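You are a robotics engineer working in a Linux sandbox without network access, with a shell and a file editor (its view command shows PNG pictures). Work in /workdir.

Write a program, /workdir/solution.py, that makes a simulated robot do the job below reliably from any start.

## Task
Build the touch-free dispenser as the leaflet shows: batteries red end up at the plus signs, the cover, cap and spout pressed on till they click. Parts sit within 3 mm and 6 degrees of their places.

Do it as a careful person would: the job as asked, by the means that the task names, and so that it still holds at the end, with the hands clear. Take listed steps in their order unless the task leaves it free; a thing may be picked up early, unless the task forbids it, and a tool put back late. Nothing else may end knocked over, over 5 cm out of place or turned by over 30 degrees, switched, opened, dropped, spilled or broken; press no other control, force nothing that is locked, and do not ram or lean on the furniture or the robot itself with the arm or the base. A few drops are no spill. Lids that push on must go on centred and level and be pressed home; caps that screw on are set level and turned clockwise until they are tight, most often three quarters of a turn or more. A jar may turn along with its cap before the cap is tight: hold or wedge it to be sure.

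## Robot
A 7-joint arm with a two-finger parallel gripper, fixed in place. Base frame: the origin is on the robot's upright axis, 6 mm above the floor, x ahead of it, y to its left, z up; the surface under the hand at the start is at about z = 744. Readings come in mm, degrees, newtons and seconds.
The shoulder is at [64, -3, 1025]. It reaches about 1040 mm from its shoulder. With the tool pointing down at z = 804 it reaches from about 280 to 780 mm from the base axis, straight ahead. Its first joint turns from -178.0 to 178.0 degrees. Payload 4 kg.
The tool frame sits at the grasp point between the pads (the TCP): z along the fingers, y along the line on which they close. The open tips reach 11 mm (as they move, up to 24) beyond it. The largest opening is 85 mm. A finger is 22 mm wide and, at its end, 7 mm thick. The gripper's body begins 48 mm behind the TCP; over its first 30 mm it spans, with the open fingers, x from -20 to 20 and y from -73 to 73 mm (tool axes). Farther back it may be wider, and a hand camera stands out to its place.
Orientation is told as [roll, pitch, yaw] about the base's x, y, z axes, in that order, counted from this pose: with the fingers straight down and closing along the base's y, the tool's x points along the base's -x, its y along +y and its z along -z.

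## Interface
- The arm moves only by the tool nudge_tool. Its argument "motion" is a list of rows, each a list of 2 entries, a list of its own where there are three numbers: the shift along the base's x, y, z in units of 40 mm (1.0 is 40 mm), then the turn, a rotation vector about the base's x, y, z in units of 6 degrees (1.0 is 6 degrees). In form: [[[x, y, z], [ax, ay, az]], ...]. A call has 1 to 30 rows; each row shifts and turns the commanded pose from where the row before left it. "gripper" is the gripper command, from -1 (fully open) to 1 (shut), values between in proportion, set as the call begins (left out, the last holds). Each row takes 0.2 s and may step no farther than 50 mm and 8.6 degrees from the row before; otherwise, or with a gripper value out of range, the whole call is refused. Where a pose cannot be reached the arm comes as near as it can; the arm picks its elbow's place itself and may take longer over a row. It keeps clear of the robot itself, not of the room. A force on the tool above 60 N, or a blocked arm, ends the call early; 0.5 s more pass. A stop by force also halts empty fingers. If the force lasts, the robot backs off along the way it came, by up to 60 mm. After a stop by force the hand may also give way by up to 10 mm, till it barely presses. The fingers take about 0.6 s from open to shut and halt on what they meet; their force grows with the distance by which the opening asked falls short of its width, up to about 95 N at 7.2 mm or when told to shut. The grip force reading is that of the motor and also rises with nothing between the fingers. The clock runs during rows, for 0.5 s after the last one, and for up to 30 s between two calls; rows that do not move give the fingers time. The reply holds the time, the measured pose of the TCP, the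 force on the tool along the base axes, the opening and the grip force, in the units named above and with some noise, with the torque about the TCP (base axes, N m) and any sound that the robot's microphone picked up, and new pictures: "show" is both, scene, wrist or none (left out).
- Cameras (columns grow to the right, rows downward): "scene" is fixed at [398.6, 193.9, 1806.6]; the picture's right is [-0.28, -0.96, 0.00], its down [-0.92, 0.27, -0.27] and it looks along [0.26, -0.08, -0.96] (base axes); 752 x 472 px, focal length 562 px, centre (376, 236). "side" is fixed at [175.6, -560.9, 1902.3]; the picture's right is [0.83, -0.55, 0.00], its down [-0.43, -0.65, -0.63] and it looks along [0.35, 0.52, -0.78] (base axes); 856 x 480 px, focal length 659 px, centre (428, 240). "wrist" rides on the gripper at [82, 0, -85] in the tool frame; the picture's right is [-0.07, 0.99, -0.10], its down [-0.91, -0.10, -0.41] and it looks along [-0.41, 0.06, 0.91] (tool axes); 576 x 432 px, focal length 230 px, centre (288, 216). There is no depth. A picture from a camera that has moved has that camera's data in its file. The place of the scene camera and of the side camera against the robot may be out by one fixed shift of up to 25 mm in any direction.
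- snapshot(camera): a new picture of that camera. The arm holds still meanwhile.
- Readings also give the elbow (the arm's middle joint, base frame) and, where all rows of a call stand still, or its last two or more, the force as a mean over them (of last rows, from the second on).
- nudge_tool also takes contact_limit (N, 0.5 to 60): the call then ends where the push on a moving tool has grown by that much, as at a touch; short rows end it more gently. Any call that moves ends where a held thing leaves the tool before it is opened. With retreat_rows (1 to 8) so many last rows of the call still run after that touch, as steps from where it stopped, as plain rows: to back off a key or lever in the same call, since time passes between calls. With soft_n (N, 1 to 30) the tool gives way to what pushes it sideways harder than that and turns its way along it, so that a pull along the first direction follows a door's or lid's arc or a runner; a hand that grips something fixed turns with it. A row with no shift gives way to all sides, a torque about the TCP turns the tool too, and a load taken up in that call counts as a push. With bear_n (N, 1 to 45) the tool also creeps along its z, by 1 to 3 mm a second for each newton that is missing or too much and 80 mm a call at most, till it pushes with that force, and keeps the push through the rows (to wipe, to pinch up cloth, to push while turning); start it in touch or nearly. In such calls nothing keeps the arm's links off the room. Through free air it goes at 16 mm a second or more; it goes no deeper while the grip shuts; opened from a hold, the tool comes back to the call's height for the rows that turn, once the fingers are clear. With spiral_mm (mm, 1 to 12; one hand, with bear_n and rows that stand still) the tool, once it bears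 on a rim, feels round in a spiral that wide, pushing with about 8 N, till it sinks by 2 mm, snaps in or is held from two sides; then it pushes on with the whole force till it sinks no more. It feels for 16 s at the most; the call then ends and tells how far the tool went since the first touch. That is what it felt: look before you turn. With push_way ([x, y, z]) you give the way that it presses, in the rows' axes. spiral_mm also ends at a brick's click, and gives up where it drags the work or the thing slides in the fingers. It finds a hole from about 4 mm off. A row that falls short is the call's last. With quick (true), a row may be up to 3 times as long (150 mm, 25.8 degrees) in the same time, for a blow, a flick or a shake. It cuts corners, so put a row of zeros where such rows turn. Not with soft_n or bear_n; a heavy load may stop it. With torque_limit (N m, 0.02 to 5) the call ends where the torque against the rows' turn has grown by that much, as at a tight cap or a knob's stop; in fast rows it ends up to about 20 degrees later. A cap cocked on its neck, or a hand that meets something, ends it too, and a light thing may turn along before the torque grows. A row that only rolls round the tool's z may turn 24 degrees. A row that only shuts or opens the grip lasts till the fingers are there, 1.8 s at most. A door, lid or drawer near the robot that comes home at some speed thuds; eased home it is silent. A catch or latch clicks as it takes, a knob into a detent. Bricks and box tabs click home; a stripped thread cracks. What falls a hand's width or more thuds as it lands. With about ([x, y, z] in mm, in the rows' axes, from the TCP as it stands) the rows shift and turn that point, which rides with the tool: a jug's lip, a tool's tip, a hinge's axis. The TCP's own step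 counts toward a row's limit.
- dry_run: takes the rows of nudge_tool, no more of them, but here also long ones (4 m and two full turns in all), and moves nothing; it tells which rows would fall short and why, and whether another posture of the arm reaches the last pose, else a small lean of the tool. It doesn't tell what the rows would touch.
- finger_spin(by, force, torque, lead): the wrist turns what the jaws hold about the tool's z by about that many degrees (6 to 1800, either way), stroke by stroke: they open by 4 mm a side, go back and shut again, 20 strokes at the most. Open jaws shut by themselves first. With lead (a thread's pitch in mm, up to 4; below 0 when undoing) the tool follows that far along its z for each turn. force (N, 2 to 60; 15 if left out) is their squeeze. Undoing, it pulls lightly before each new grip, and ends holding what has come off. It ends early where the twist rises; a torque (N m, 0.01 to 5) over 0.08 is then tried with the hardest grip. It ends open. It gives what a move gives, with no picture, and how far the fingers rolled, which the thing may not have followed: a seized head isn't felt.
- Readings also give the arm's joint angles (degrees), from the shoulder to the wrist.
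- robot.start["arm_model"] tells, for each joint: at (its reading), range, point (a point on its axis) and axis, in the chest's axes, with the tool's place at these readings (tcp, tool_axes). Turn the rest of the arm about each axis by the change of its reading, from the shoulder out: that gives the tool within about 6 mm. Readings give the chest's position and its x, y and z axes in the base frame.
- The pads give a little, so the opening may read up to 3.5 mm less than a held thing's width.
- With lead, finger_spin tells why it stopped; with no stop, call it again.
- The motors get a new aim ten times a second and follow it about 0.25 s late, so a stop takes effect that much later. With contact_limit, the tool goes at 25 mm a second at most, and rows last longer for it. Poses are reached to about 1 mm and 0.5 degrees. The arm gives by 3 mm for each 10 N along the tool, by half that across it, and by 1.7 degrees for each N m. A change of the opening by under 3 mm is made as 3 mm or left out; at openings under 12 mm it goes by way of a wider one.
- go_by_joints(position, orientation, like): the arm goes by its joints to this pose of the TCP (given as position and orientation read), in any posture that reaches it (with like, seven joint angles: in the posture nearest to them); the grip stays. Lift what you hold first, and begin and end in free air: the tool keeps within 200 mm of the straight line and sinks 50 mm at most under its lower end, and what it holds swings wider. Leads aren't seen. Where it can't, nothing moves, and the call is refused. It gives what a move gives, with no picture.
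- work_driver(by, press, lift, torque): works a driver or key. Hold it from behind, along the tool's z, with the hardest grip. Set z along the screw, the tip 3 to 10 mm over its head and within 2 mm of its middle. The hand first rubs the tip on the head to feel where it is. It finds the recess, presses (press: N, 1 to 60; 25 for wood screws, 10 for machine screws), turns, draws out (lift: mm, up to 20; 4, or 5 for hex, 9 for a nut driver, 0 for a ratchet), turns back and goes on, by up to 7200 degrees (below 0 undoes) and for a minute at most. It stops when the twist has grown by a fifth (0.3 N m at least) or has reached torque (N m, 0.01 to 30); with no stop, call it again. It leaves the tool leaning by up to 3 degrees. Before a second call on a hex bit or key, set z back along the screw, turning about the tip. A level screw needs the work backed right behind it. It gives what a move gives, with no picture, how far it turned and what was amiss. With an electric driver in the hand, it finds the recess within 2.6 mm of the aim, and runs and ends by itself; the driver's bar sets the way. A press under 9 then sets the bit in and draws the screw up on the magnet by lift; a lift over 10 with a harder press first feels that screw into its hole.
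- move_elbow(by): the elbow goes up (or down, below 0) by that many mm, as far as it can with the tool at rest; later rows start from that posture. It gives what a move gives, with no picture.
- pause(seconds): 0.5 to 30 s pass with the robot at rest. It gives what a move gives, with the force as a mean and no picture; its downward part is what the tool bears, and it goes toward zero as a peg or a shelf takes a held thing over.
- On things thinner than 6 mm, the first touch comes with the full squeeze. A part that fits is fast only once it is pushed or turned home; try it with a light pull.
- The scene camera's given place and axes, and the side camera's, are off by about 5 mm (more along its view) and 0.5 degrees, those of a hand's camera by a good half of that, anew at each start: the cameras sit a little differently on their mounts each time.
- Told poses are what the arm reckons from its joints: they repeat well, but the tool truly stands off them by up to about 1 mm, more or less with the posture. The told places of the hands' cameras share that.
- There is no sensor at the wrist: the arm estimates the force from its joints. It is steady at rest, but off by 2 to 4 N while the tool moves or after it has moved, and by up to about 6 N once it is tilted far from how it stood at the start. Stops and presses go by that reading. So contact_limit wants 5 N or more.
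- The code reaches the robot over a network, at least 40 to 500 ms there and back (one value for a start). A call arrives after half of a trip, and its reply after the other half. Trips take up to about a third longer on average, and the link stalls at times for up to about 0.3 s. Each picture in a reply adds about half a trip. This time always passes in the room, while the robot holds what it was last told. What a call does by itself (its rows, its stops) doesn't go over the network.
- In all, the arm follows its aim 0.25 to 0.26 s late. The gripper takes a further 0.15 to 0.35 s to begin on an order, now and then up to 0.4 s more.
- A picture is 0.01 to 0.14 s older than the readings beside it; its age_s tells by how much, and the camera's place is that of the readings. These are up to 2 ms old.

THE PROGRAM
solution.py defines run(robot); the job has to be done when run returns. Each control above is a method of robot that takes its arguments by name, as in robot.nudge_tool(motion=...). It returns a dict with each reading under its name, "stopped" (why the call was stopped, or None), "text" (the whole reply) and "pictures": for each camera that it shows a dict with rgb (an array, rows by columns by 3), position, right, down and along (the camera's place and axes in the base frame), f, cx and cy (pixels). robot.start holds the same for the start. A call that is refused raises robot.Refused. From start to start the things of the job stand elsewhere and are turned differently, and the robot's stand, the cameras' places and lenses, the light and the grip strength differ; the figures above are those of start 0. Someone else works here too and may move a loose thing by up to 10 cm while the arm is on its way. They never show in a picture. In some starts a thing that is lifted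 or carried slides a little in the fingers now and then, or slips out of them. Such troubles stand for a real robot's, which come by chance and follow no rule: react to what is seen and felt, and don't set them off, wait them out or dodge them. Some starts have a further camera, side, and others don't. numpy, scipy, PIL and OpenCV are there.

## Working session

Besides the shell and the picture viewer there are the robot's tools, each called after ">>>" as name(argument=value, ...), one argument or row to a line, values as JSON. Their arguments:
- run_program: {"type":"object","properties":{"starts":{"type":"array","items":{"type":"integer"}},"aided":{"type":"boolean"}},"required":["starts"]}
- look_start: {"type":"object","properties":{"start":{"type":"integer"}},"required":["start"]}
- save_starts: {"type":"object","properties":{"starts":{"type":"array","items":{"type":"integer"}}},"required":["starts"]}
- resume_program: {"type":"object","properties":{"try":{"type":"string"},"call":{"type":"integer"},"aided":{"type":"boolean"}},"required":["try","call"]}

Start 0 reads:
t: 0.0
position: [300.2, 347.6, 1054.6]
orientation: [-0.1, 0.0, 0.0]
wrist_force: [0.0, 0.0, 0.0]
ft_torque: [0.0, 0.0, 0.0]
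finger_gap: 85.1
gripper_force: 0.0
joint angles: [54.4, 16.0, -1.2, 86.1, 0.4, 78.1, 124.5]
elbow: [132.1, 91.0, 1429.1]
chest position: [0.1, 0.0, 1024.9]
chest axes: [[1.0, 0.0, 0.0], [0.0, 1.0, 0.0], [0.0, 0.0, 1.0]]
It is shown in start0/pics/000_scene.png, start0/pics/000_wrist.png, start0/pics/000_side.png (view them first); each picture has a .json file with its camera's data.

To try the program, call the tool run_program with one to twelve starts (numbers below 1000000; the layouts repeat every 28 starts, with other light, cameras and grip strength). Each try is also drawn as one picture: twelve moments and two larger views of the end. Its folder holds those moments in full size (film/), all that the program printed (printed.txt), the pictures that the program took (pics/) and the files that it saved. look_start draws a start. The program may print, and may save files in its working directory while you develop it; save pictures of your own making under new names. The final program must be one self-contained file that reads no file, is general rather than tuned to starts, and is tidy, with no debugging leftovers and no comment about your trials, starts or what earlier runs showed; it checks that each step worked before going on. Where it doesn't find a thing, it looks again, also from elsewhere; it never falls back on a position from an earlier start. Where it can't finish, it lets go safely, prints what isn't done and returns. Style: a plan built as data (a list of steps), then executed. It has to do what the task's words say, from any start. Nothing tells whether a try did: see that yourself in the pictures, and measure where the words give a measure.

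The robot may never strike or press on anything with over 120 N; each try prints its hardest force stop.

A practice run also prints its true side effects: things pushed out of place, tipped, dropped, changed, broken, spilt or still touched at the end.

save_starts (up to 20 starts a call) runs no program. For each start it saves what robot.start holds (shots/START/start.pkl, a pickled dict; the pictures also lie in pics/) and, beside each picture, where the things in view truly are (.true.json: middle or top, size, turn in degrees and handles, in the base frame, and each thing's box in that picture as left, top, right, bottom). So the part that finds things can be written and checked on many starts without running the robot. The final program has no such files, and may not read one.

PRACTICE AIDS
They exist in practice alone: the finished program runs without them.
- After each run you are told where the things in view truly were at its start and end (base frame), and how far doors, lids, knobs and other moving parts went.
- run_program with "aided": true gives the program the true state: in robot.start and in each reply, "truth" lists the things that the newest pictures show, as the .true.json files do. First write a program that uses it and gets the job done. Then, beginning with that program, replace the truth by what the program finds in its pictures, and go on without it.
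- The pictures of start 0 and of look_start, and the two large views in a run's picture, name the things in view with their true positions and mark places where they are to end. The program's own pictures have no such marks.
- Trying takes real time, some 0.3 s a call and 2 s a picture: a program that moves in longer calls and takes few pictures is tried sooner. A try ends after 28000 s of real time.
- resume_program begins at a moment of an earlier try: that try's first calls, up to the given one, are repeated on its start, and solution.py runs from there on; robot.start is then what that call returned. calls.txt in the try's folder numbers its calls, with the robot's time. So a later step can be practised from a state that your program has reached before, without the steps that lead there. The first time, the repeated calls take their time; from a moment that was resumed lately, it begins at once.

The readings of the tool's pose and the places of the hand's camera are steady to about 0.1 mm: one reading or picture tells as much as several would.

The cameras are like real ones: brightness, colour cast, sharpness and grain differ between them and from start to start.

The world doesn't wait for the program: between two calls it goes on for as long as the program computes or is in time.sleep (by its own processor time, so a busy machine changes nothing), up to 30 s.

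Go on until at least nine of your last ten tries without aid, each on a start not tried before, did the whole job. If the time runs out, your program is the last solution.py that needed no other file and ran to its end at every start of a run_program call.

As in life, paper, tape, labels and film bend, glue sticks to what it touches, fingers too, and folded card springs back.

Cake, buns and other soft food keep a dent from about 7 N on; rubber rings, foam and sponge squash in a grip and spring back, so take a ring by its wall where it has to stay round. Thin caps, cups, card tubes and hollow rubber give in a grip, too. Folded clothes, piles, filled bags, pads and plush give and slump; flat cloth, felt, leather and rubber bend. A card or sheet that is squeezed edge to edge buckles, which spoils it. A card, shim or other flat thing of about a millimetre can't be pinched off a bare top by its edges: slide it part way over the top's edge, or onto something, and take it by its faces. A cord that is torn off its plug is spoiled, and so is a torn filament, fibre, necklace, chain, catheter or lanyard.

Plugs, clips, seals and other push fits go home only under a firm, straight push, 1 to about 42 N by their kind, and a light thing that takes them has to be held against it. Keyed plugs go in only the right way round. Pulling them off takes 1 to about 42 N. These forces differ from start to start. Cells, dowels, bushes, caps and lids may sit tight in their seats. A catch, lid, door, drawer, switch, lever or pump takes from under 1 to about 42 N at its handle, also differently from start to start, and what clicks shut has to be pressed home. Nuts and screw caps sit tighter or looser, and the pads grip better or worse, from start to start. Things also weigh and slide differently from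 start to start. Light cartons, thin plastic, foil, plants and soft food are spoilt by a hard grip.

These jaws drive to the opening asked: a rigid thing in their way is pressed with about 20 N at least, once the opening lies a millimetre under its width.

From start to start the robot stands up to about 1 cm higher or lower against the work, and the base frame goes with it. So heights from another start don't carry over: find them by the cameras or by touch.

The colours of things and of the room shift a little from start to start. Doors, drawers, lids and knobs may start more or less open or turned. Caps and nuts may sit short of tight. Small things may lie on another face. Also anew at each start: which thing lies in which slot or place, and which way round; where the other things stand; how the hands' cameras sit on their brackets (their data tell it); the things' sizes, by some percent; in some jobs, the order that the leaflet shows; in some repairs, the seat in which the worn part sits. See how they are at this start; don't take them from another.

```bash
cd /workdir; ls -laR . | head -50; cat start0/pics/*.json; nproc; free -g
```

```text
.:
total 16
drwxr-xr-x  4 agent agent 4096 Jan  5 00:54 .
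drwxr-xr-x 22 root  root  4096 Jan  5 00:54 ..
drwxr-xr-x  2 agent agent 4096 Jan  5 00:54 pics
drwxr-xr-x  3 agent agent 4096 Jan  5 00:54 start0

./pics:
total 8
drwxr-xr-x 2 agent agent 4096 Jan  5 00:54 .
drwxr-xr-x 4 agent agent 4096 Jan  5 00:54 ..

./start0:
total 12
drwxr-xr-x 3 agent agent 4096 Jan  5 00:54 .
drwxr-xr-x 4 agent agent 4096 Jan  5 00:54 ..
drwxr-xr-x 2 agent agent 4096 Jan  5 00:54 pics

./start0/pics:
total 1432
drwxr-xr-x 2 agent agent   4096 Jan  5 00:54 .
drwxr-xr-x 3 agent agent   4096 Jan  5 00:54 ..
-rw-r--r-- 1 agent agent    196 Jan  1  1970 000_scene.json
-rw-r--r-- 1 agent agent 515420 Jan  1  1970 000_scene.png
-rw-r--r-- 1 agent agent    195 Jan  1  1970 000_side.json
-rw-r--r-- 1 agent agent 633990 Jan  1  1970 000_side.png
-rw-r--r-- 1 agent agent    195 Jan  1  1970 000_wrist.json
-rw-r--r-- 1 agent agent 290978 Jan  1  1970 000_wrist.png
{"position": [398.6, 193.9, 1806.6], "right": [-0.2764, -0.961, 0.0], "down": [-0.9241, 0.2658, -0.2746], "along": [0.2639, -0.0759, -0.9616], "f": 562.2, "cx": 376.0, "cy": 236.0, "age_s": 0.036}{"position": [175.6, -560.9, 1902.3], "right": [0.834, -0.5517, 0.0], "down": [-0.429, -0.6485, -0.6288], "along": [0.3469, 0.5244, -0.7776], "f": 659.4, "cx": 428.0, "cy": 240.0, "age_s": 0.042}{"position": [217.7, 348.1, 1139.0], "right": [0.0684, 0.9932, 0.0943], "down": [0.908, -0.1011, 0.4065], "along": [0.4133, 0.0578, -0.9087], "f": 229.6, "cx": 288.0, "cy": 216.0, "age_s": 0.019}2
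               total        used        free      shared  buff/cache   available
Mem:               3           0           3           0           0           3
Swap:              0           0           0
```

View /workdir/start0/pics/000_scene.png

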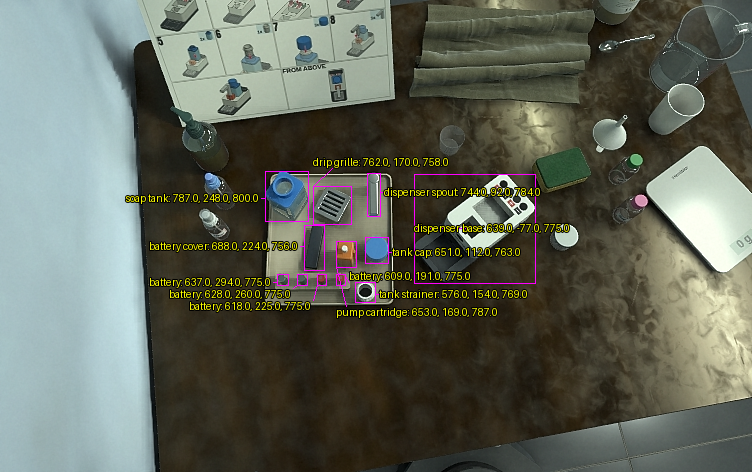

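View /workdir/start0/pics/000_wrist.png

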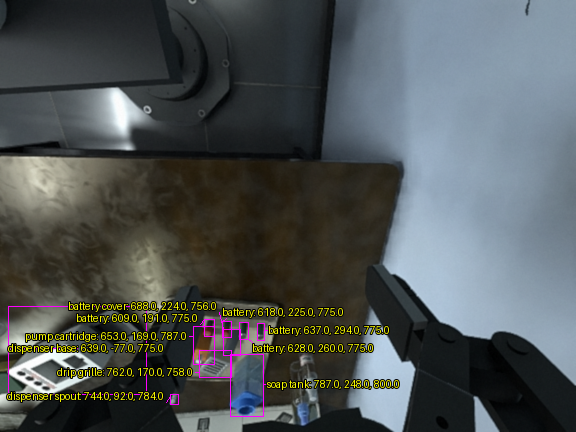

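View /workdir/start0/pics/000_side.png

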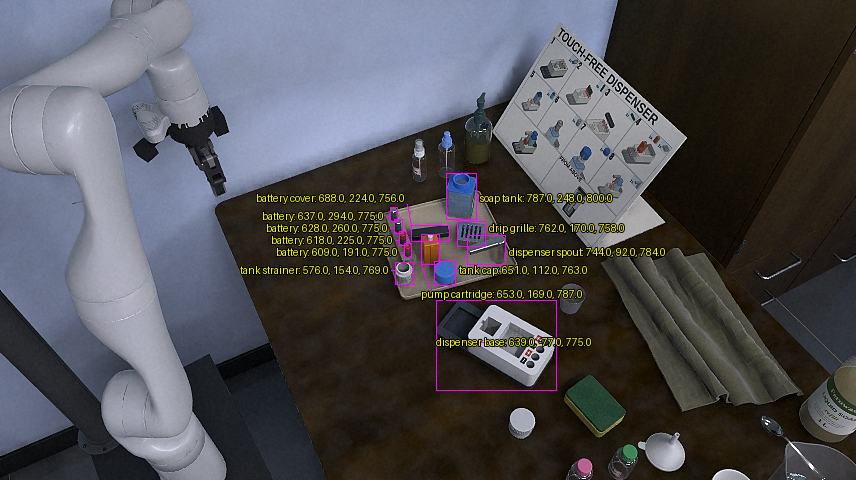

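>>> save_starts(
  starts=[0,1,2,3,4,5,6,7,8,9,10,11,12,13,14,15,16,17,18,19],
)

```text
shots/0: start.pkl, pics/000_scene.true.json, pics/000_wrist.true.json, pics/000_side.true.json
shots/1: start.pkl, pics/000_scene.true.json, pics/000_wrist.true.json, pics/000_side.true.json
shots/2: start.pkl, pics/000_scene.true.json, pics/000_wrist.true.json, pics/000_side.true.json
shots/3: start.pkl, pics/000_scene.true.json, pics/000_wrist.true.json, pics/000_side.true.json
shots/4: start.pkl, pics/000_scene.true.json, pics/000_wrist.true.json, pics/000_side.true.json
shots/5: start.pkl, pics/000_scene.true.json, pics/000_wrist.true.json, pics/000_side.true.json
shots/6: start.pkl, pics/000_scene.true.json, pics/000_wrist.true.json, pics/000_side.true.json
shots/7: start.pkl, pics/000_scene.true.json, pics/000_wrist.true.json, pics/000_side.true.json
shots/8: start.pkl, pics/000_scene.true.json, pics/000_wrist.true.json, pics/000_side.true.json
shots/9: start.pkl, pics/000_scene.true.json, pics/000_wrist.true.json, pics/000_side.true.json
shots/10: start.pkl, pics/000_scene.true.json, pics/000_wrist.true.json, pics/000_side.true.json
shots/11: start.pkl, pics/000_scene.true.json, pics/000_wrist.true.json, pics/000_side.true.json
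shots/12: start.pkl, pics/000_scene.true.json, pics/000_wrist.true.json, pics/000_side.true.json
shots/13: start.pkl, pics/000_scene.true.json, pics/000_wrist.true.json, pics/000_side.true.json
shots/14: start.pkl, pics/000_scene.true.json, pics/000_wrist.true.json, pics/000_side.true.json
shots/15: start.pkl, pics/000_scene.true.json, pics/000_wrist.true.json, pics/000_side.true.json
shots/16: start.pkl, pics/000_scene.true.json, pics/000_wrist.true.json, pics/000_side.true.json
shots/17: start.pkl, pics/000_scene.true.json, pics/000_wrist.true.json, pics/000_side.true.json
shots/18: start.pkl, pics/000_scene.true.json, pics/000_wrist.true.json, pics/000_side.true.json
shots/19: start.pkl, pics/000_scene.true.json, pics/000_wrist.true.json, pics/000_side.true.json
```

>>> save_starts(
  starts=[20,21,22,23,24,25,26,27],
)

```text
shots/20: start.pkl, pics/000_scene.true.json, pics/000_wrist.true.json, pics/000_side.true.json
shots/21: start.pkl, pics/000_scene.true.json, pics/000_wrist.true.json, pics/000_side.true.json
shots/22: start.pkl, pics/000_scene.true.json, pics/000_wrist.true.json, pics/000_side.true.json
shots/23: start.pkl, pics/000_scene.true.json, pics/000_wrist.true.json, pics/000_side.true.json
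shots/24: start.pkl, pics/000_scene.true.json, pics/000_wrist.true.json, pics/000_side.true.json
shots/25: start.pkl, pics/000_scene.true.json, pics/000_wrist.true.json, pics/000_side.true.json
shots/26: start.pkl, pics/000_scene.true.json, pics/000_wrist.true.json, pics/000_side.true.json
shots/27: start.pkl, pics/000_scene.true.json, pics/000_wrist.true.json, pics/000_side.true.json
```

```bash
cd /workdir; ls -R shots/0; cat shots/0/pics/000_scene.true.json; python3 -c "
import pickle
d=pickle.load(open('shots/0/start.pkl','rb'))
for k,v in d.items():
    if k!='pictures': print(k,v)
for k,v in d['pictures'].items(): print(k,{a:(b if a!='rgb' else b.shape) for a,b in v.items()})
"; python3 -V; pip list 2>/dev/null; which gcc g++ cc
```

```text
shots/0:
pics
start.pkl

shots/0/pics:
000_scene.json
000_scene.png
000_scene.true.json
000_side.json
000_side.png
000_side.true.json
000_wrist.json
000_wrist.png
000_wrist.true.json
{"time_s": 0.0, "things": [{"name": "dispenser base", "centre": [639.0, -77.0, 775.0], "size": [96.0, 220.0, 60.0], "yaw": -158.0, "tilt": 0, "foot_top_z": [744.0, 805.0], "box": [414, 174, 535, 283]}, {"name": "battery", "centre": [637.0, 294.0, 775.0], "size": [15.0, 14.0, 53.0], "yaw": 54.0, "tilt": 180, "foot_top_z": [749.0, 801.0], "box": [277, 274, 288, 285]}, {"name": "battery", "centre": [628.0, 260.0, 775.0], "size": [15.0, 14.0, 53.0], "yaw": 5.0, "tilt": 180, "foot_top_z": [749.0, 801.0], "box": [297, 274, 307, 285]}, {"name": "battery", "centre": [618.0, 225.0, 775.0], "size": [15.0, 14.0, 53.0], "yaw": 36.0, "tilt": 0, "foot_top_z": [749.0, 801.0], "box": [317, 274, 326, 285]}, {"name": "battery", "centre": [609.0, 191.0, 775.0], "size": [15.0, 14.0, 53.0], "yaw": 179.0, "tilt": 0, "foot_top_z": [749.0, 801.0], "box": [336, 274, 345,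 285]}, {"name": "drip grille", "centre": [762.0, 170.0, 758.0], "size": [58.0, 54.0, 18.0], "yaw": 138.0, "tilt": 0, "foot_top_z": [749.0, 766.0], "box": [313, 186, 351, 224]}, {"name": "pump cartridge", "centre": [653.0, 169.0, 787.0], "size": [33.0, 33.0, 76.0], "yaw": -22.0, "tilt": 0, "foot_top_z": [749.0, 825.0], "box": [336, 241, 356, 267]}, {"name": "soap tank", "centre": [787.0, 248.0, 800.0], "size": [58.0, 52.0, 103.0], "yaw": -46.0, "tilt": 0, "foot_top_z": [749.0, 852.0], "box": [265, 171, 308, 221]}, {"name": "tank strainer", "centre": [576.0, 154.0, 769.0], "size": [37.0, 35.0, 41.0], "yaw": -114.0, "tilt": 0, "foot_top_z": [749.0, 790.0], "box": [355, 282, 375, 302]}, {"name": "battery cover", "centre": [688.0, 224.0, 756.0], "size": [83.0, 24.0, 15.0], "yaw": 156.0, "tilt": 0, "foot_top_z": [749.0, 764.0], "box": [304, 225, 324, 270]}, {"name": "tank cap", "centre": [651.0, 112.0, 763.0], "size": [44.0, 44.0, 28.0], "yaw": 38.0, "tilt": 0, "foot_top_z": [749.0, 777.0], "box": [365, 237, 388, 263]}, {"name": "dispenser spout", "centre": [744.0, 92.0, 784.0], "size": [23.0, 82.0, 73.0], "yaw": -105.0, "tilt": 3, "foot_top_z": [745.0, 823.0], "box": [367, 173, 380, 216]}]}stopped None
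text t: 0.0
position: [300.2, 347.6, 1054.6]
orientation: [-0.1, 0.0, 0.0]
wrist_force: [0.0, 0.0, 0.0]
ft_torque: [0.0, 0.0, 0.0]
finger_gap: 85.1
gripper_force: 0.0
joint angles: [54.4, 16.0, -1.2, 86.1, 0.4, 78.1, 124.5]
elbow: [132.1, 91.0, 1429.1]
chest position: [0.1, 0.0, 1024.9]
chest axes: [[1.0, 0.0, 0.0], [0.0, 1.0, 0.0], [0.0, 0.0, 1.0]]
t 0.0
position [300.2, 347.6, 1054.6]
orientation [-0.1, 0.0, 0.0]
wrist_force [0.0, 0.0, 0.0]
ft_torque [0.0, 0.0, 0.0]
finger_gap 85.1
gripper_force 0.0
joint angles [54.4, 16.0, -1.2, 86.1, 0.4, 78.1, 124.5]
elbow [132.1, 91.0, 1429.1]
chest position [0.1, 0.0, 1024.9]
chest axes [[1.0, 0.0, 0.0], [0.0, 1.0, 0.0], [0.0, 0.0, 1.0]]
arm_model {'at': [54.37, 15.96, -1.16, 86.06, 0.37, 78.06, 124.47], 'range': [[-175.0, 175.0], [-126.0, 126.0], [-175.0, 175.0], [2.0, 145.0], [-175.0, 175.0], [-117.0, 117.0], [-175.0, 175.0]], 'point': [[60.0, 0.0, -128.4], [64.4, -3.1, 0.0], [103.2, 40.2, 202.3], [131.7, 90.8, 404.6], [241.7, 262.5, 361.2], [300.2, 348.1, 339.2], [300.0, 347.9, 171.7]], 'axis': [[0.0, 0.0, 1.0], [-0.8128, 0.5825, 0.0], [-0.1601, -0.2235, -0.9615], [-0.824, 0.5665, 0.0056], [-0.5532, -0.8066, 0.2082], [-0.8248, 0.5654, -0.0007], [0.0001, 0.0015, 1.0]], 'slides': [False, False, False, False, False, False, False], 'tcp': [300.0, 347.7, 29.7], 'tool_axes': [[-1.0, -0.0007, 0.0001], [-0.0007, 1.0, -0.0015], [-0.0001, -0.0015, -1.0]]}
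scene {'position': array([ 398.6,  193.9, 1806.6]), 'right': array([-0.2764, -0.961 ,  0.    ]), 'down': array([-0.9241,  0.2658, -0.2746]), 'along': array([ 0.2639, -0.0759, -0.9616]), 'f': 562.2, 'cx': 376.0, 'cy': 236.0, 'age_s': 0.036, 'rgb': (472, 752, 3)}
wrist {'position': array([ 217.7,  348.1, 1139. ]), 'right': array([0.0684, 0.9932, 0.0943]), 'down': array([ 0.908 , -0.1011,  0.4065]), 'along': array([ 0.4133,  0.0578, -0.9087]), 'f': 229.6, 'cx': 288.0, 'cy': 216.0, 'age_s': 0.019, 'rgb': (432, 576, 3)}
side {'position': array([ 175.6, -560.9, 1902.3]), 'right': array([ 0.834 , -0.5517,  0.    ]), 'down': array([-0.429 , -0.6485, -0.6288]), 'along': array([ 0.3469,  0.5244, -0.7776]), 'f': 659.4, 'cx': 428.0, 'cy': 240.0, 'age_s': 0.042, 'rgb': (480, 856, 3)}
Python 3.13.15which: no gcc in (/usr/local/sbin:/usr/local/bin:/usr/sbin:/usr/bin:/sbin:/bin)
which: no g++ in (/usr/local/sbin:/usr/local/bin:/usr/sbin:/usr/bin:/sbin:/bin)
which: no cc in (/usr/local/sbin:/usr/local/bin:/usr/sbin:/usr/bin:/sbin:/bin)
```

```bash
cd /workdir; mkdir -p v dev; cat > dev/m1.py <<'E'
import pickle,json,numpy as np,cv2
ims=[]
for s in range(28):
    d=pickle.load(open(f'shots/{s}/start.pkl','rb'))
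    t=json.load(open(f'shots/{s}/pics/000_scene.true.json'))
    print(s,d['position'],d['orientation'],{k:(v['rgb'].shape,v['f'],v['position'].tolist()) for k,v in d['pictures'].items()})
    for th in t['things']:
        if th['name'] in('dispenser base',): print('   ',th)
    ims.append(cv2.resize(d['pictures']['scene']['rgb'],(752,472))[...,::-1])
for k in range(5):
    g=ims[k*6:k*6+6]
    while len(g)<6: g.append(np.zeros_like(g[0]))
    cv2.imwrite(f'v/sc{k}.png',np.vstack([np.hstack(g[i:i+2]) for i in (0,2,4)]))
E
python3 dev/m1.py; python3 -c "
import cv2,scipy,numpy,PIL;print(cv2.__version__,scipy.__version__,numpy.__version__,PIL.__version__)"; python3 -c "help('modules')" 2>/dev/null | tail -70
```

```text
0 [300.2, 347.6, 1054.6] [-0.1, 0.0, 0.0] {'scene': ((472, 752, 3), 562.2, [398.6, 193.9, 1806.6]), 'wrist': ((432, 576, 3), 229.6, [217.7, 348.1, 1139.0]), 'side': ((480, 856, 3), 659.4, [175.6, -560.9, 1902.3])}
    {'name': 'dispenser base', 'centre': [639.0, -77.0, 775.0], 'size': [96.0, 220.0, 60.0], 'yaw': -158.0, 'tilt': 0, 'foot_top_z': [744.0, 805.0], 'box': [414, 174, 535, 283]}
1 [356.8, -290.2, 1061.5] [0.1, -0.2, -0.1] {'scene': ((472, 752, 3), 554.5, [507.9, 58.1, 1795.2]), 'wrist': ((432, 576, 3), 258.6, [278.2, -287.8, 1140.6]), 'side': ((480, 856, 3), 659.4, [451.2, -671.5, 1431.6])}
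    {'name': 'dispenser base', 'centre': [627.0, -96.0, 782.0], 'size': [95.0, 219.0, 60.0], 'yaw': -75.0, 'tilt': 0, 'foot_top_z': [752.0, 812.0], 'box': [435, 199, 510, 328]}
2 [399.2, 140.5, 1023.8] [0.1, -0.2, -0.1] {'scene': ((472, 752, 3), 521.2, [450.6, 233.9, 1794.7]), 'wrist': ((432, 576, 3), 228.8, [313.1, 146.2, 1109.5]), 'side': ((480, 856, 3), 574.5, [385.1, -372.9, 1562.6])}
    {'name': 'dispenser base', 'centre': [656.0, 0.0, 776.0], 'size': [90.0, 207.0, 57.0], 'yaw': 45.0, 'tilt': 0, 'foot_top_z': [747.0, 804.0], 'box': [439, 186, 536, 287]}
3 [246.5, -414.9, 1057.8] [0.0, 0.0, 0.0] {'scene': ((472, 752, 3), 615.8, [406.8, -334.0, 1781.0]), 'wrist': ((432, 576, 3), 266.4, [170.9, -418.3, 1138.0]), 'side': ((480, 856, 3), 659.4, [-607.4, -709.0, 1649.3])}
    {'name': 'dispenser base', 'centre': [156.0, -599.0, 784.0], 'size': [88.0, 201.0, 55.0], 'yaw': -130.0, 'tilt': 0, 'foot_top_z': [756.0, 812.0], 'box': [419, 148, 518, 225]}
4 [439.2, 136.4, 1030.9] [0.0, 0.0, 0.0] {'scene': ((472, 752, 3), 559.3, [454.6, -66.6, 1726.3]), 'wrist': ((432, 576, 3), 244.1, [363.8, 138.7, 1113.6]), 'side': ((480, 856, 3), 659.4, [263.2, -829.4, 1737.2])}
    {'name': 'dispenser base', 'centre': [625.0, -252.0, 776.0], 'size': [89.0, 204.0, 56.0], 'yaw': -78.0, 'tilt': 0, 'foot_top_z': [748.0, 804.0], 'box': [435, 215, 516, 345]}
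5 [483.8, -229.5, 1066.5] [0.0, 0.0, 0.0] {'scene': ((472, 752, 3), 543.1, [405.9, 194.1, 1823.4]), 'wrist': ((432, 576, 3), 242.8, [401.9, -230.2, 1150.6]), 'side': ((480, 856, 3), 659.4, [173.2, -412.3, 1527.6])}
    {'name': 'dispenser base', 'centre': [670.0, 39.0, 769.0], 'size': [89.0, 204.0, 56.0], 'yaw': -17.0, 'tilt': 0, 'foot_top_z': [741.0, 797.0], 'box': [353, 162, 458, 216]}
6 [423.4, -177.5, 1093.9] [0.0, 0.0, -0.1] {'scene': ((472, 752, 3), 558.6, [454.3, 194.1, 1820.5]), 'wrist': ((432, 576, 3), 234.8, [343.9, -174.7, 1173.4]), 'side': ((480, 856, 3), 659.4, [620.0, -843.8, 1655.1])}
    {'name': 'dispenser base', 'centre': [657.0, 24.0, 772.0], 'size': [95.0, 219.0, 60.0], 'yaw': 23.0, 'tilt': 0, 'foot_top_z': [742.0, 803.0], 'box': [415, 210, 538, 287]}
7 [360.7, 276.1, 1018.1] [0.1, -0.1, 0.0] {'scene': ((472, 752, 3), 475.6, [478.1, 343.1, 1814.5]), 'wrist': ((432, 576, 3), 237.3, [279.8, 276.3, 1101.6]), 'side': ((480, 856, 3), 659.4, [303.7, -657.0, 1659.3])}
    {'name': 'dispenser base', 'centre': [627.0, 144.0, 772.0], 'size': [95.0, 218.0, 60.0], 'yaw': -27.0, 'tilt': 0, 'foot_top_z': [742.0, 802.0], 'box': [416, 165, 520, 250]}
8 [-130.1, -353.1, 1045.0] [-0.2, -0.1, 0.0] {'scene': ((472, 752, 3), 533.9, [-73.8, -393.3, 1762.4]), 'wrist': ((432, 576, 3), 255.8, [-209.9, -349.8, 1127.8]), 'side': ((480, 856, 3), 659.4, [-556.4, -791.4, 1456.5])}
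    {'name': 'dispenser base', 'centre': [44.0, -546.0, 781.0], 'size': [97.0, 222.0, 61.0], 'yaw': 162.0, 'tilt': 0, 'foot_top_z': [750.0, 811.0], 'box': [335, 306, 467, 404]}
9 [290.5, 312.2, 1104.0] [0.0, 0.0, 0.0] {'scene': ((472, 752, 3), 531.4, [334.4, 530.3, 1743.6]), 'wrist': ((432, 576, 3), 276.8, [208.1, 315.7, 1185.5]), 'side': ((480, 856, 3), 659.4, [227.0, -246.1, 1445.1])}
    {'name': 'dispenser base', 'centre': [631.0, 199.0, 785.0], 'size': [94.0, 215.0, 59.0], 'yaw': -65.0, 'tilt': 0, 'foot_top_z': [756.0, 815.0], 'box': [402, 132, 514, 238]}
10 [456.7, -24.1, 1022.6] [0.0, 0.0, 0.0] {'scene': ((472, 752, 3), 642.8, [436.6, 425.8, 1794.7]), 'wrist': ((432, 576, 3), 264.1, [378.4, -19.3, 1107.6]), 'side': ((480, 856, 3), 659.4, [804.8, -481.7, 1359.7])}
    {'name': 'dispenser base', 'centre': [503.0, 102.0, 781.0], 'size': [96.0, 221.0, 61.0], 'yaw': -109.0, 'tilt': 0, 'foot_top_z': [751.0, 812.0], 'box': [441, 158, 548, 308]}
11 [486.7, -144.8, 1056.2] [0.0, 0.0, 0.1] {'scene': ((472, 752, 3), 538.3, [328.9, 169.3, 1779.7]), 'wrist': ((432, 576, 3), 272.0, [405.8, -140.5, 1136.8]), 'side': ((480, 856, 3), 659.4, [891.9, -361.7, 1561.2])}
    {'name': 'dispenser base', 'centre': [535.0, 59.0, 781.0], 'size': [86.0, 196.0, 54.0], 'yaw': -51.0, 'tilt': 0, 'foot_top_z': [754.0, 808.0], 'box': [415, 231, 502, 346]}
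12 [459.3, -27.1, 1075.8] [0.0, -0.1, -0.1] {'scene': ((472, 752, 3), 517.3, [416.5, 215.6, 1822.1]), 'wrist': ((432, 576, 3), 275.9, [374.6, -29.6, 1159.7]), 'side': ((480, 856, 3), 659.4, [1057.6, -213.6, 1553.4])}
    {'name': 'dispenser base', 'centre': [639.0, 129.0, 789.0], 'size': [98.0, 224.0, 62.0], 'yaw': -95.0, 'tilt': 0, 'foot_top_z': [758.0, 819.0], 'box': [418, 242, 518, 364]}
13 [377.2, 262.5, 1123.5] [0.0, 0.0, 0.0] {'scene': ((472, 752, 3), 527.6, [479.5, 355.5, 1796.4]), 'wrist': ((432, 576, 3), 230.1, [295.8, 267.9, 1205.1]), 'side': ((480, 856, 3), 659.4, [205.4, -397.4, 1384.0])}
    {'name': 'dispenser base', 'centre': [593.0, 25.0, 785.0], 'size': [89.0, 204.0, 56.0], 'yaw': -103.0, 'tilt': 0, 'foot_top_z': [757.0, 814.0], 'box': [432, 139, 513, 253]}
14 [455.0, -64.0, 1049.2] [0.0, 0.0, 0.0] {'scene': ((472, 752, 3), 529.1, [453.6, 102.0, 1784.3]), 'wrist': ((432, 576, 3), 229.9, [378.6, -60.1, 1129.7]), 'side': ((480, 856, 3), 633.7, [1306.3, 57.4, 1476.2])}
    {'name': 'dispenser base', 'centre': [678.0, 115.0, 784.0], 'size': [96.0, 220.0, 60.0], 'yaw': -96.0, 'tilt': 0, 'foot_top_z': [754.0, 814.0], 'box': [412, 278, 538, 383]}
15 [451.5, -85.9, 1112.2] [0.0, 0.0, 0.0] {'scene': ((472, 752, 3), 510.9, [494.4, 344.3, 1840.3]), 'wrist': ((432, 576, 3), 267.1, [373.0, -84.2, 1196.4]), 'side': ((480, 856, 3), 659.4, [766.2, -374.7, 1616.9])}
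    {'name': 'dispenser base', 'centre': [621.0, 76.0, 788.0], 'size': [96.0, 221.0, 61.0], 'yaw': -99.0, 'tilt': 0, 'foot_top_z': [758.0, 819.0], 'box': [479, 173, 539, 286]}
16 [534.2, 11.7, 1017.3] [0.0, -0.1, 0.0] {'scene': ((472, 752, 3), 468.3, [364.9, 98.8, 1739.3]), 'wrist': ((432, 576, 3), 263.6, [452.9, 14.2, 1102.5]), 'side': ((480, 856, 3), 659.4, [1218.0, 92.8, 1514.0])}
    {'name': 'dispenser base', 'centre': [613.0, 144.0, 774.0], 'size': [93.0, 212.0, 58.0], 'yaw': 69.0, 'tilt': 0, 'foot_top_z': [745.0, 803.0], 'box': [397, 294, 506, 366]}
17 [301.2, 347.5, 1088.6] [0.0, 0.0, 0.0] {'scene': ((472, 752, 3), 582.8, [340.9, 224.3, 1764.3]), 'wrist': ((432, 576, 3), 227.6, [225.2, 347.1, 1168.7]), 'side': ((480, 856, 3), 659.4, [210.3, -572.1, 1826.9])}
    {'name': 'dispenser base', 'centre': [622.0, -29.0, 786.0], 'size': [92.0, 211.0, 58.0], 'yaw': -107.0, 'tilt': 0, 'foot_top_z': [757.0, 815.0], 'box': [449, 183, 508, 310]}
18 [436.5, 144.8, 1102.2] [0.0, 0.0, 0.0] {'scene': ((472, 752, 3), 648.4, [484.2, 548.6, 1750.2]), 'wrist': ((432, 576, 3), 264.2, [356.1, 150.3, 1183.4]), 'side': ((480, 856, 3), 578.0, [310.7, -203.5, 1580.9])}
    {'name': 'dispenser base', 'centre': [613.0, 75.0, 776.0], 'size': [90.0, 206.0, 57.0], 'yaw': -87.0, 'tilt': 0, 'foot_top_z': [747.0, 804.0], 'box': [425, 141, 556, 256]}
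19 [101.3, -362.5, 1100.0] [0.0, 0.0, 0.0] {'scene': ((472, 752, 3), 507.1, [370.6, -247.9, 1790.9]), 'wrist': ((432, 576, 3), 251.9, [22.8, -360.1, 1185.1]), 'side': ((480, 856, 3), 659.4, [-104.9, -523.7, 1530.7])}
    {'name': 'dispenser base', 'centre': [469.0, -470.0, 776.0], 'size': [85.0, 196.0, 54.0], 'yaw': 28.0, 'tilt': 0, 'foot_top_z': [749.0, 803.0], 'box': [427, 256, 523, 346]}
20 [456.0, 86.6, 1059.2] [0.0, 0.0, -0.1] {'scene': ((472, 752, 3), 505.8, [461.4, -70.2, 1761.0]), 'wrist': ((432, 576, 3), 271.2, [374.2, 88.2, 1141.5]), 'side': ((480, 856, 3), 659.4, [-117.1, -936.8, 1921.7])}
    {'name': 'dispenser base', 'centre': [636.0, -91.0, 776.0], 'size': [91.0, 208.0, 57.0], 'yaw': 10.0, 'tilt': 0, 'foot_top_z': [748.0, 805.0], 'box': [395, 289, 506, 391]}
21 [417.4, 192.7, 1087.8] [0.0, 0.0, 0.0] {'scene': ((472, 752, 3), 604.3, [517.4, 305.4, 1725.7]), 'wrist': ((432, 576, 3), 234.1, [341.3, 196.8, 1169.4]), 'side': ((480, 856, 3), 659.4, [265.0, -300.9, 1480.1])}
    {'name': 'dispenser base', 'centre': [698.0, 17.0, 790.0], 'size': [97.0, 223.0, 61.0], 'yaw': -76.0, 'tilt': 0, 'foot_top_z': [759.0, 820.0], 'box': [382, 119, 522, 251]}
22 [530.3, -85.5, 1022.3] [0.0, -0.1, -0.1] {'scene': ((472, 752, 3), 521.7, [460.1, 170.8, 1776.6]), 'wrist': ((432, 576, 3), 257.3, [453.0, -87.5, 1105.3]), 'side': ((480, 856, 3), 627.6, [1156.1, -227.4, 1536.3])}
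    {'name': 'dispenser base', 'centre': [658.0, -33.0, 785.0], 'size': [86.0, 198.0, 54.0], 'yaw': 19.0, 'tilt': 0, 'foot_top_z': [758.0, 813.0], 'box': [427, 202, 535, 277]}
23 [369.1, 326.5, 1011.4] [0.1, 0.0, 0.0] {'scene': ((472, 752, 3), 468.5, [454.6, -159.3, 1749.9]), 'wrist': ((432, 576, 3), 248.5, [291.5, 322.1, 1095.9]), 'side': ((480, 856, 3), 659.4, [234.8, -992.4, 2104.6])}
    {'name': 'dispenser base', 'centre': [690.0, -203.0, 777.0], 'size': [94.0, 216.0, 59.0], 'yaw': 70.0, 'tilt': 0, 'foot_top_z': [747.0, 807.0], 'box': [412, 268, 521, 357]}
24 [424.6, -176.5, 1087.4] [-0.1, 0.0, 0.1] {'scene': ((472, 752, 3), 602.9, [394.9, 263.8, 1706.7]), 'wrist': ((432, 576, 3), 247.2, [342.6, -179.8, 1166.8]), 'side': ((480, 856, 3), 659.4, [487.1, -677.5, 1333.5])}
    {'name': 'dispenser base', 'centre': [666.0, -124.0, 770.0], 'size': [87.0, 200.0, 55.0], 'yaw': -124.0, 'tilt': 0, 'foot_top_z': [742.0, 797.0], 'box': [432, 124, 492, 244]}
25 [479.6, -255.4, 1065.1] [0.0, 0.0, 0.0] {'scene': ((472, 752, 3), 444.1, [327.7, -489.0, 1781.1]), 'wrist': ((432, 576, 3), 238.3, [398.5, -257.9, 1146.2]), 'side': ((480, 856, 3), 659.4, [-243.4, -161.7, 1344.5])}
    {'name': 'dispenser base', 'centre': [193.0, -547.0, 779.0], 'size': [89.0, 203.0, 56.0], 'yaw': -178.0, 'tilt': 0, 'foot_top_z': [751.0, 807.0], 'box': [412, 234, 465, 331]}
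26 [328.9, 321.3, 1064.1] [0.1, 0.0, 0.1] {'scene': ((472, 752, 3), 482.1, [421.6, 35.8, 1766.7]), 'wrist': ((432, 576, 3), 237.8, [245.4, 321.1, 1144.0]), 'side': ((480, 856, 3), 659.4, [285.7, -683.1, 1673.3])}
    {'name': 'dispenser base', 'centre': [571.0, 49.0, 770.0], 'size': [89.0, 205.0, 56.0], 'yaw': 57.0, 'tilt': 0, 'foot_top_z': [741.0, 798.0], 'box': [371, 319, 476, 372]}
27 [461.9, 92.1, 1111.1] [0.0, 0.0, 0.0] {'scene': ((472, 752, 3), 518.8, [514.1, 219.7, 1774.3]), 'wrist': ((432, 576, 3), 234.9, [382.0, 98.1, 1190.0]), 'side': ((480, 856, 3), 605.0, [493.6, -498.4, 1537.0])}
    {'name': 'dispenser base', 'centre': [623.0, -97.0, 773.0], 'size': [94.0, 216.0, 59.0], 'yaw': 106.0, 'tilt': 0, 'foot_top_z': [744.0, 803.0], 'box': [458, 203, 570, 314]}
4.12.0 1.16.1 2.3.5 12.3.0
_blake2             _testclinic_limited gettext             shlex
_bz2                _testexternalinspection glfw                shutil
_codecs             _testimportmultiple glob                signal
_codecs_cn          _testinternalcapi   graphlib            site
_codecs_hk          _testlimitedcapi    grp                 smtplib
_codecs_iso2022     _testmultiphase     gzip                socket
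_codecs_jp          _testsinglephase    hashlib             socketserver
_codecs_kr          _thread             heapq               sqlite3
_codecs_tw          _threading_local    hmac                sre_compile
_collections        _tokenize           html                sre_constants
_collections_abc    _tracemalloc        http                sre_parse
_colorize           _typing             idlelib             ssl
_compat_pickle      _uuid               imaplib             stat
_compression        _warnings           importlib           statistics
_contextvars        _weakref            importlib_resources string
_csv                _weakrefset         inspect             stringprep
_ctypes             _xxtestfuzz         io                  struct
_ctypes_test        _zoneinfo           ipaddress           subprocess
_curses             abc                 itertools           symtable
_curses_panel       absl                json                sys
_datetime           antigravity         keyword             sysconfig
_dbm                argparse            linecache           syslog
_decimal            array               locale              tabnanny
_elementtree        ast                 logging             tarfile
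_functools          asyncio             lzma                tempfile
_gdbm               atexit              mailbox             termios
_hashlib            base64              marshal             test
_heapq              bdb                 math                textwrap
_imp                binascii            mimetypes           this
_interpchannels     bisect              mmap                threading
_interpqueues       builtins            modulefinder        time
_interpreters       bz2                 mujoco              timeit
_io                 cProfile            multiprocessing     tkinter
_ios_support        calendar            netrc               token
_json               cmath               ntpath              tokenize
_locale             cmd                 nturl2path          tomllib
_lsprof             code                numbers             trace
_lzma               codecs              numpy               traceback
_markupbase         codeop              opcode              tracemalloc
_md5                collections         operator            tty
_multibytecodec     colorsys            optparse            turtle
_multiprocessing    compileall          os                  turtledemo
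_opcode             concurrent          pathlib             types
_opcode_metadata    configparser        pdb                 typing
_operator           contextlib          pickle              typing_extensions
_osx_support        contextvars         pickletools         unicodedata
_pickle             copy                pkgutil             unittest
_posixshmem         copyreg             platform            urllib
_posixsubprocess    csv                 plistlib            uuid
_py_abc             ctypes              poplib              venv
_pydatetime         curses              posix               warnings
_pydecimal          cv2                 posixpath           wave
_pyio               dataclasses         pprint              weakref
_pylong             datetime            profile             webbrowser
_pyrepl             dbm                 pstats              wsgiref
_queue              decimal             pty                 xml
_random             difflib             pwd                 xmlrpc
_sha1               dis                 py_compile          xxlimited
_sha2               doctest             pyclbr              xxlimited_35
_sha3               email               pydoc               xxsubtype
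_signal             encodings           pydoc_data          zipapp
_sitebuiltins       ensurepip           pyexpat             zipfile
_socket             enum                queue               zipimport
_sqlite3            errno               quopri              zipp
_sre                etils               random              zlib
_ssl                faulthandler        re                  zoneinfo

Enter any module name to get more help.  Or, type "modules spam" to search
for modules whose name or summary contain the string "spam".
```

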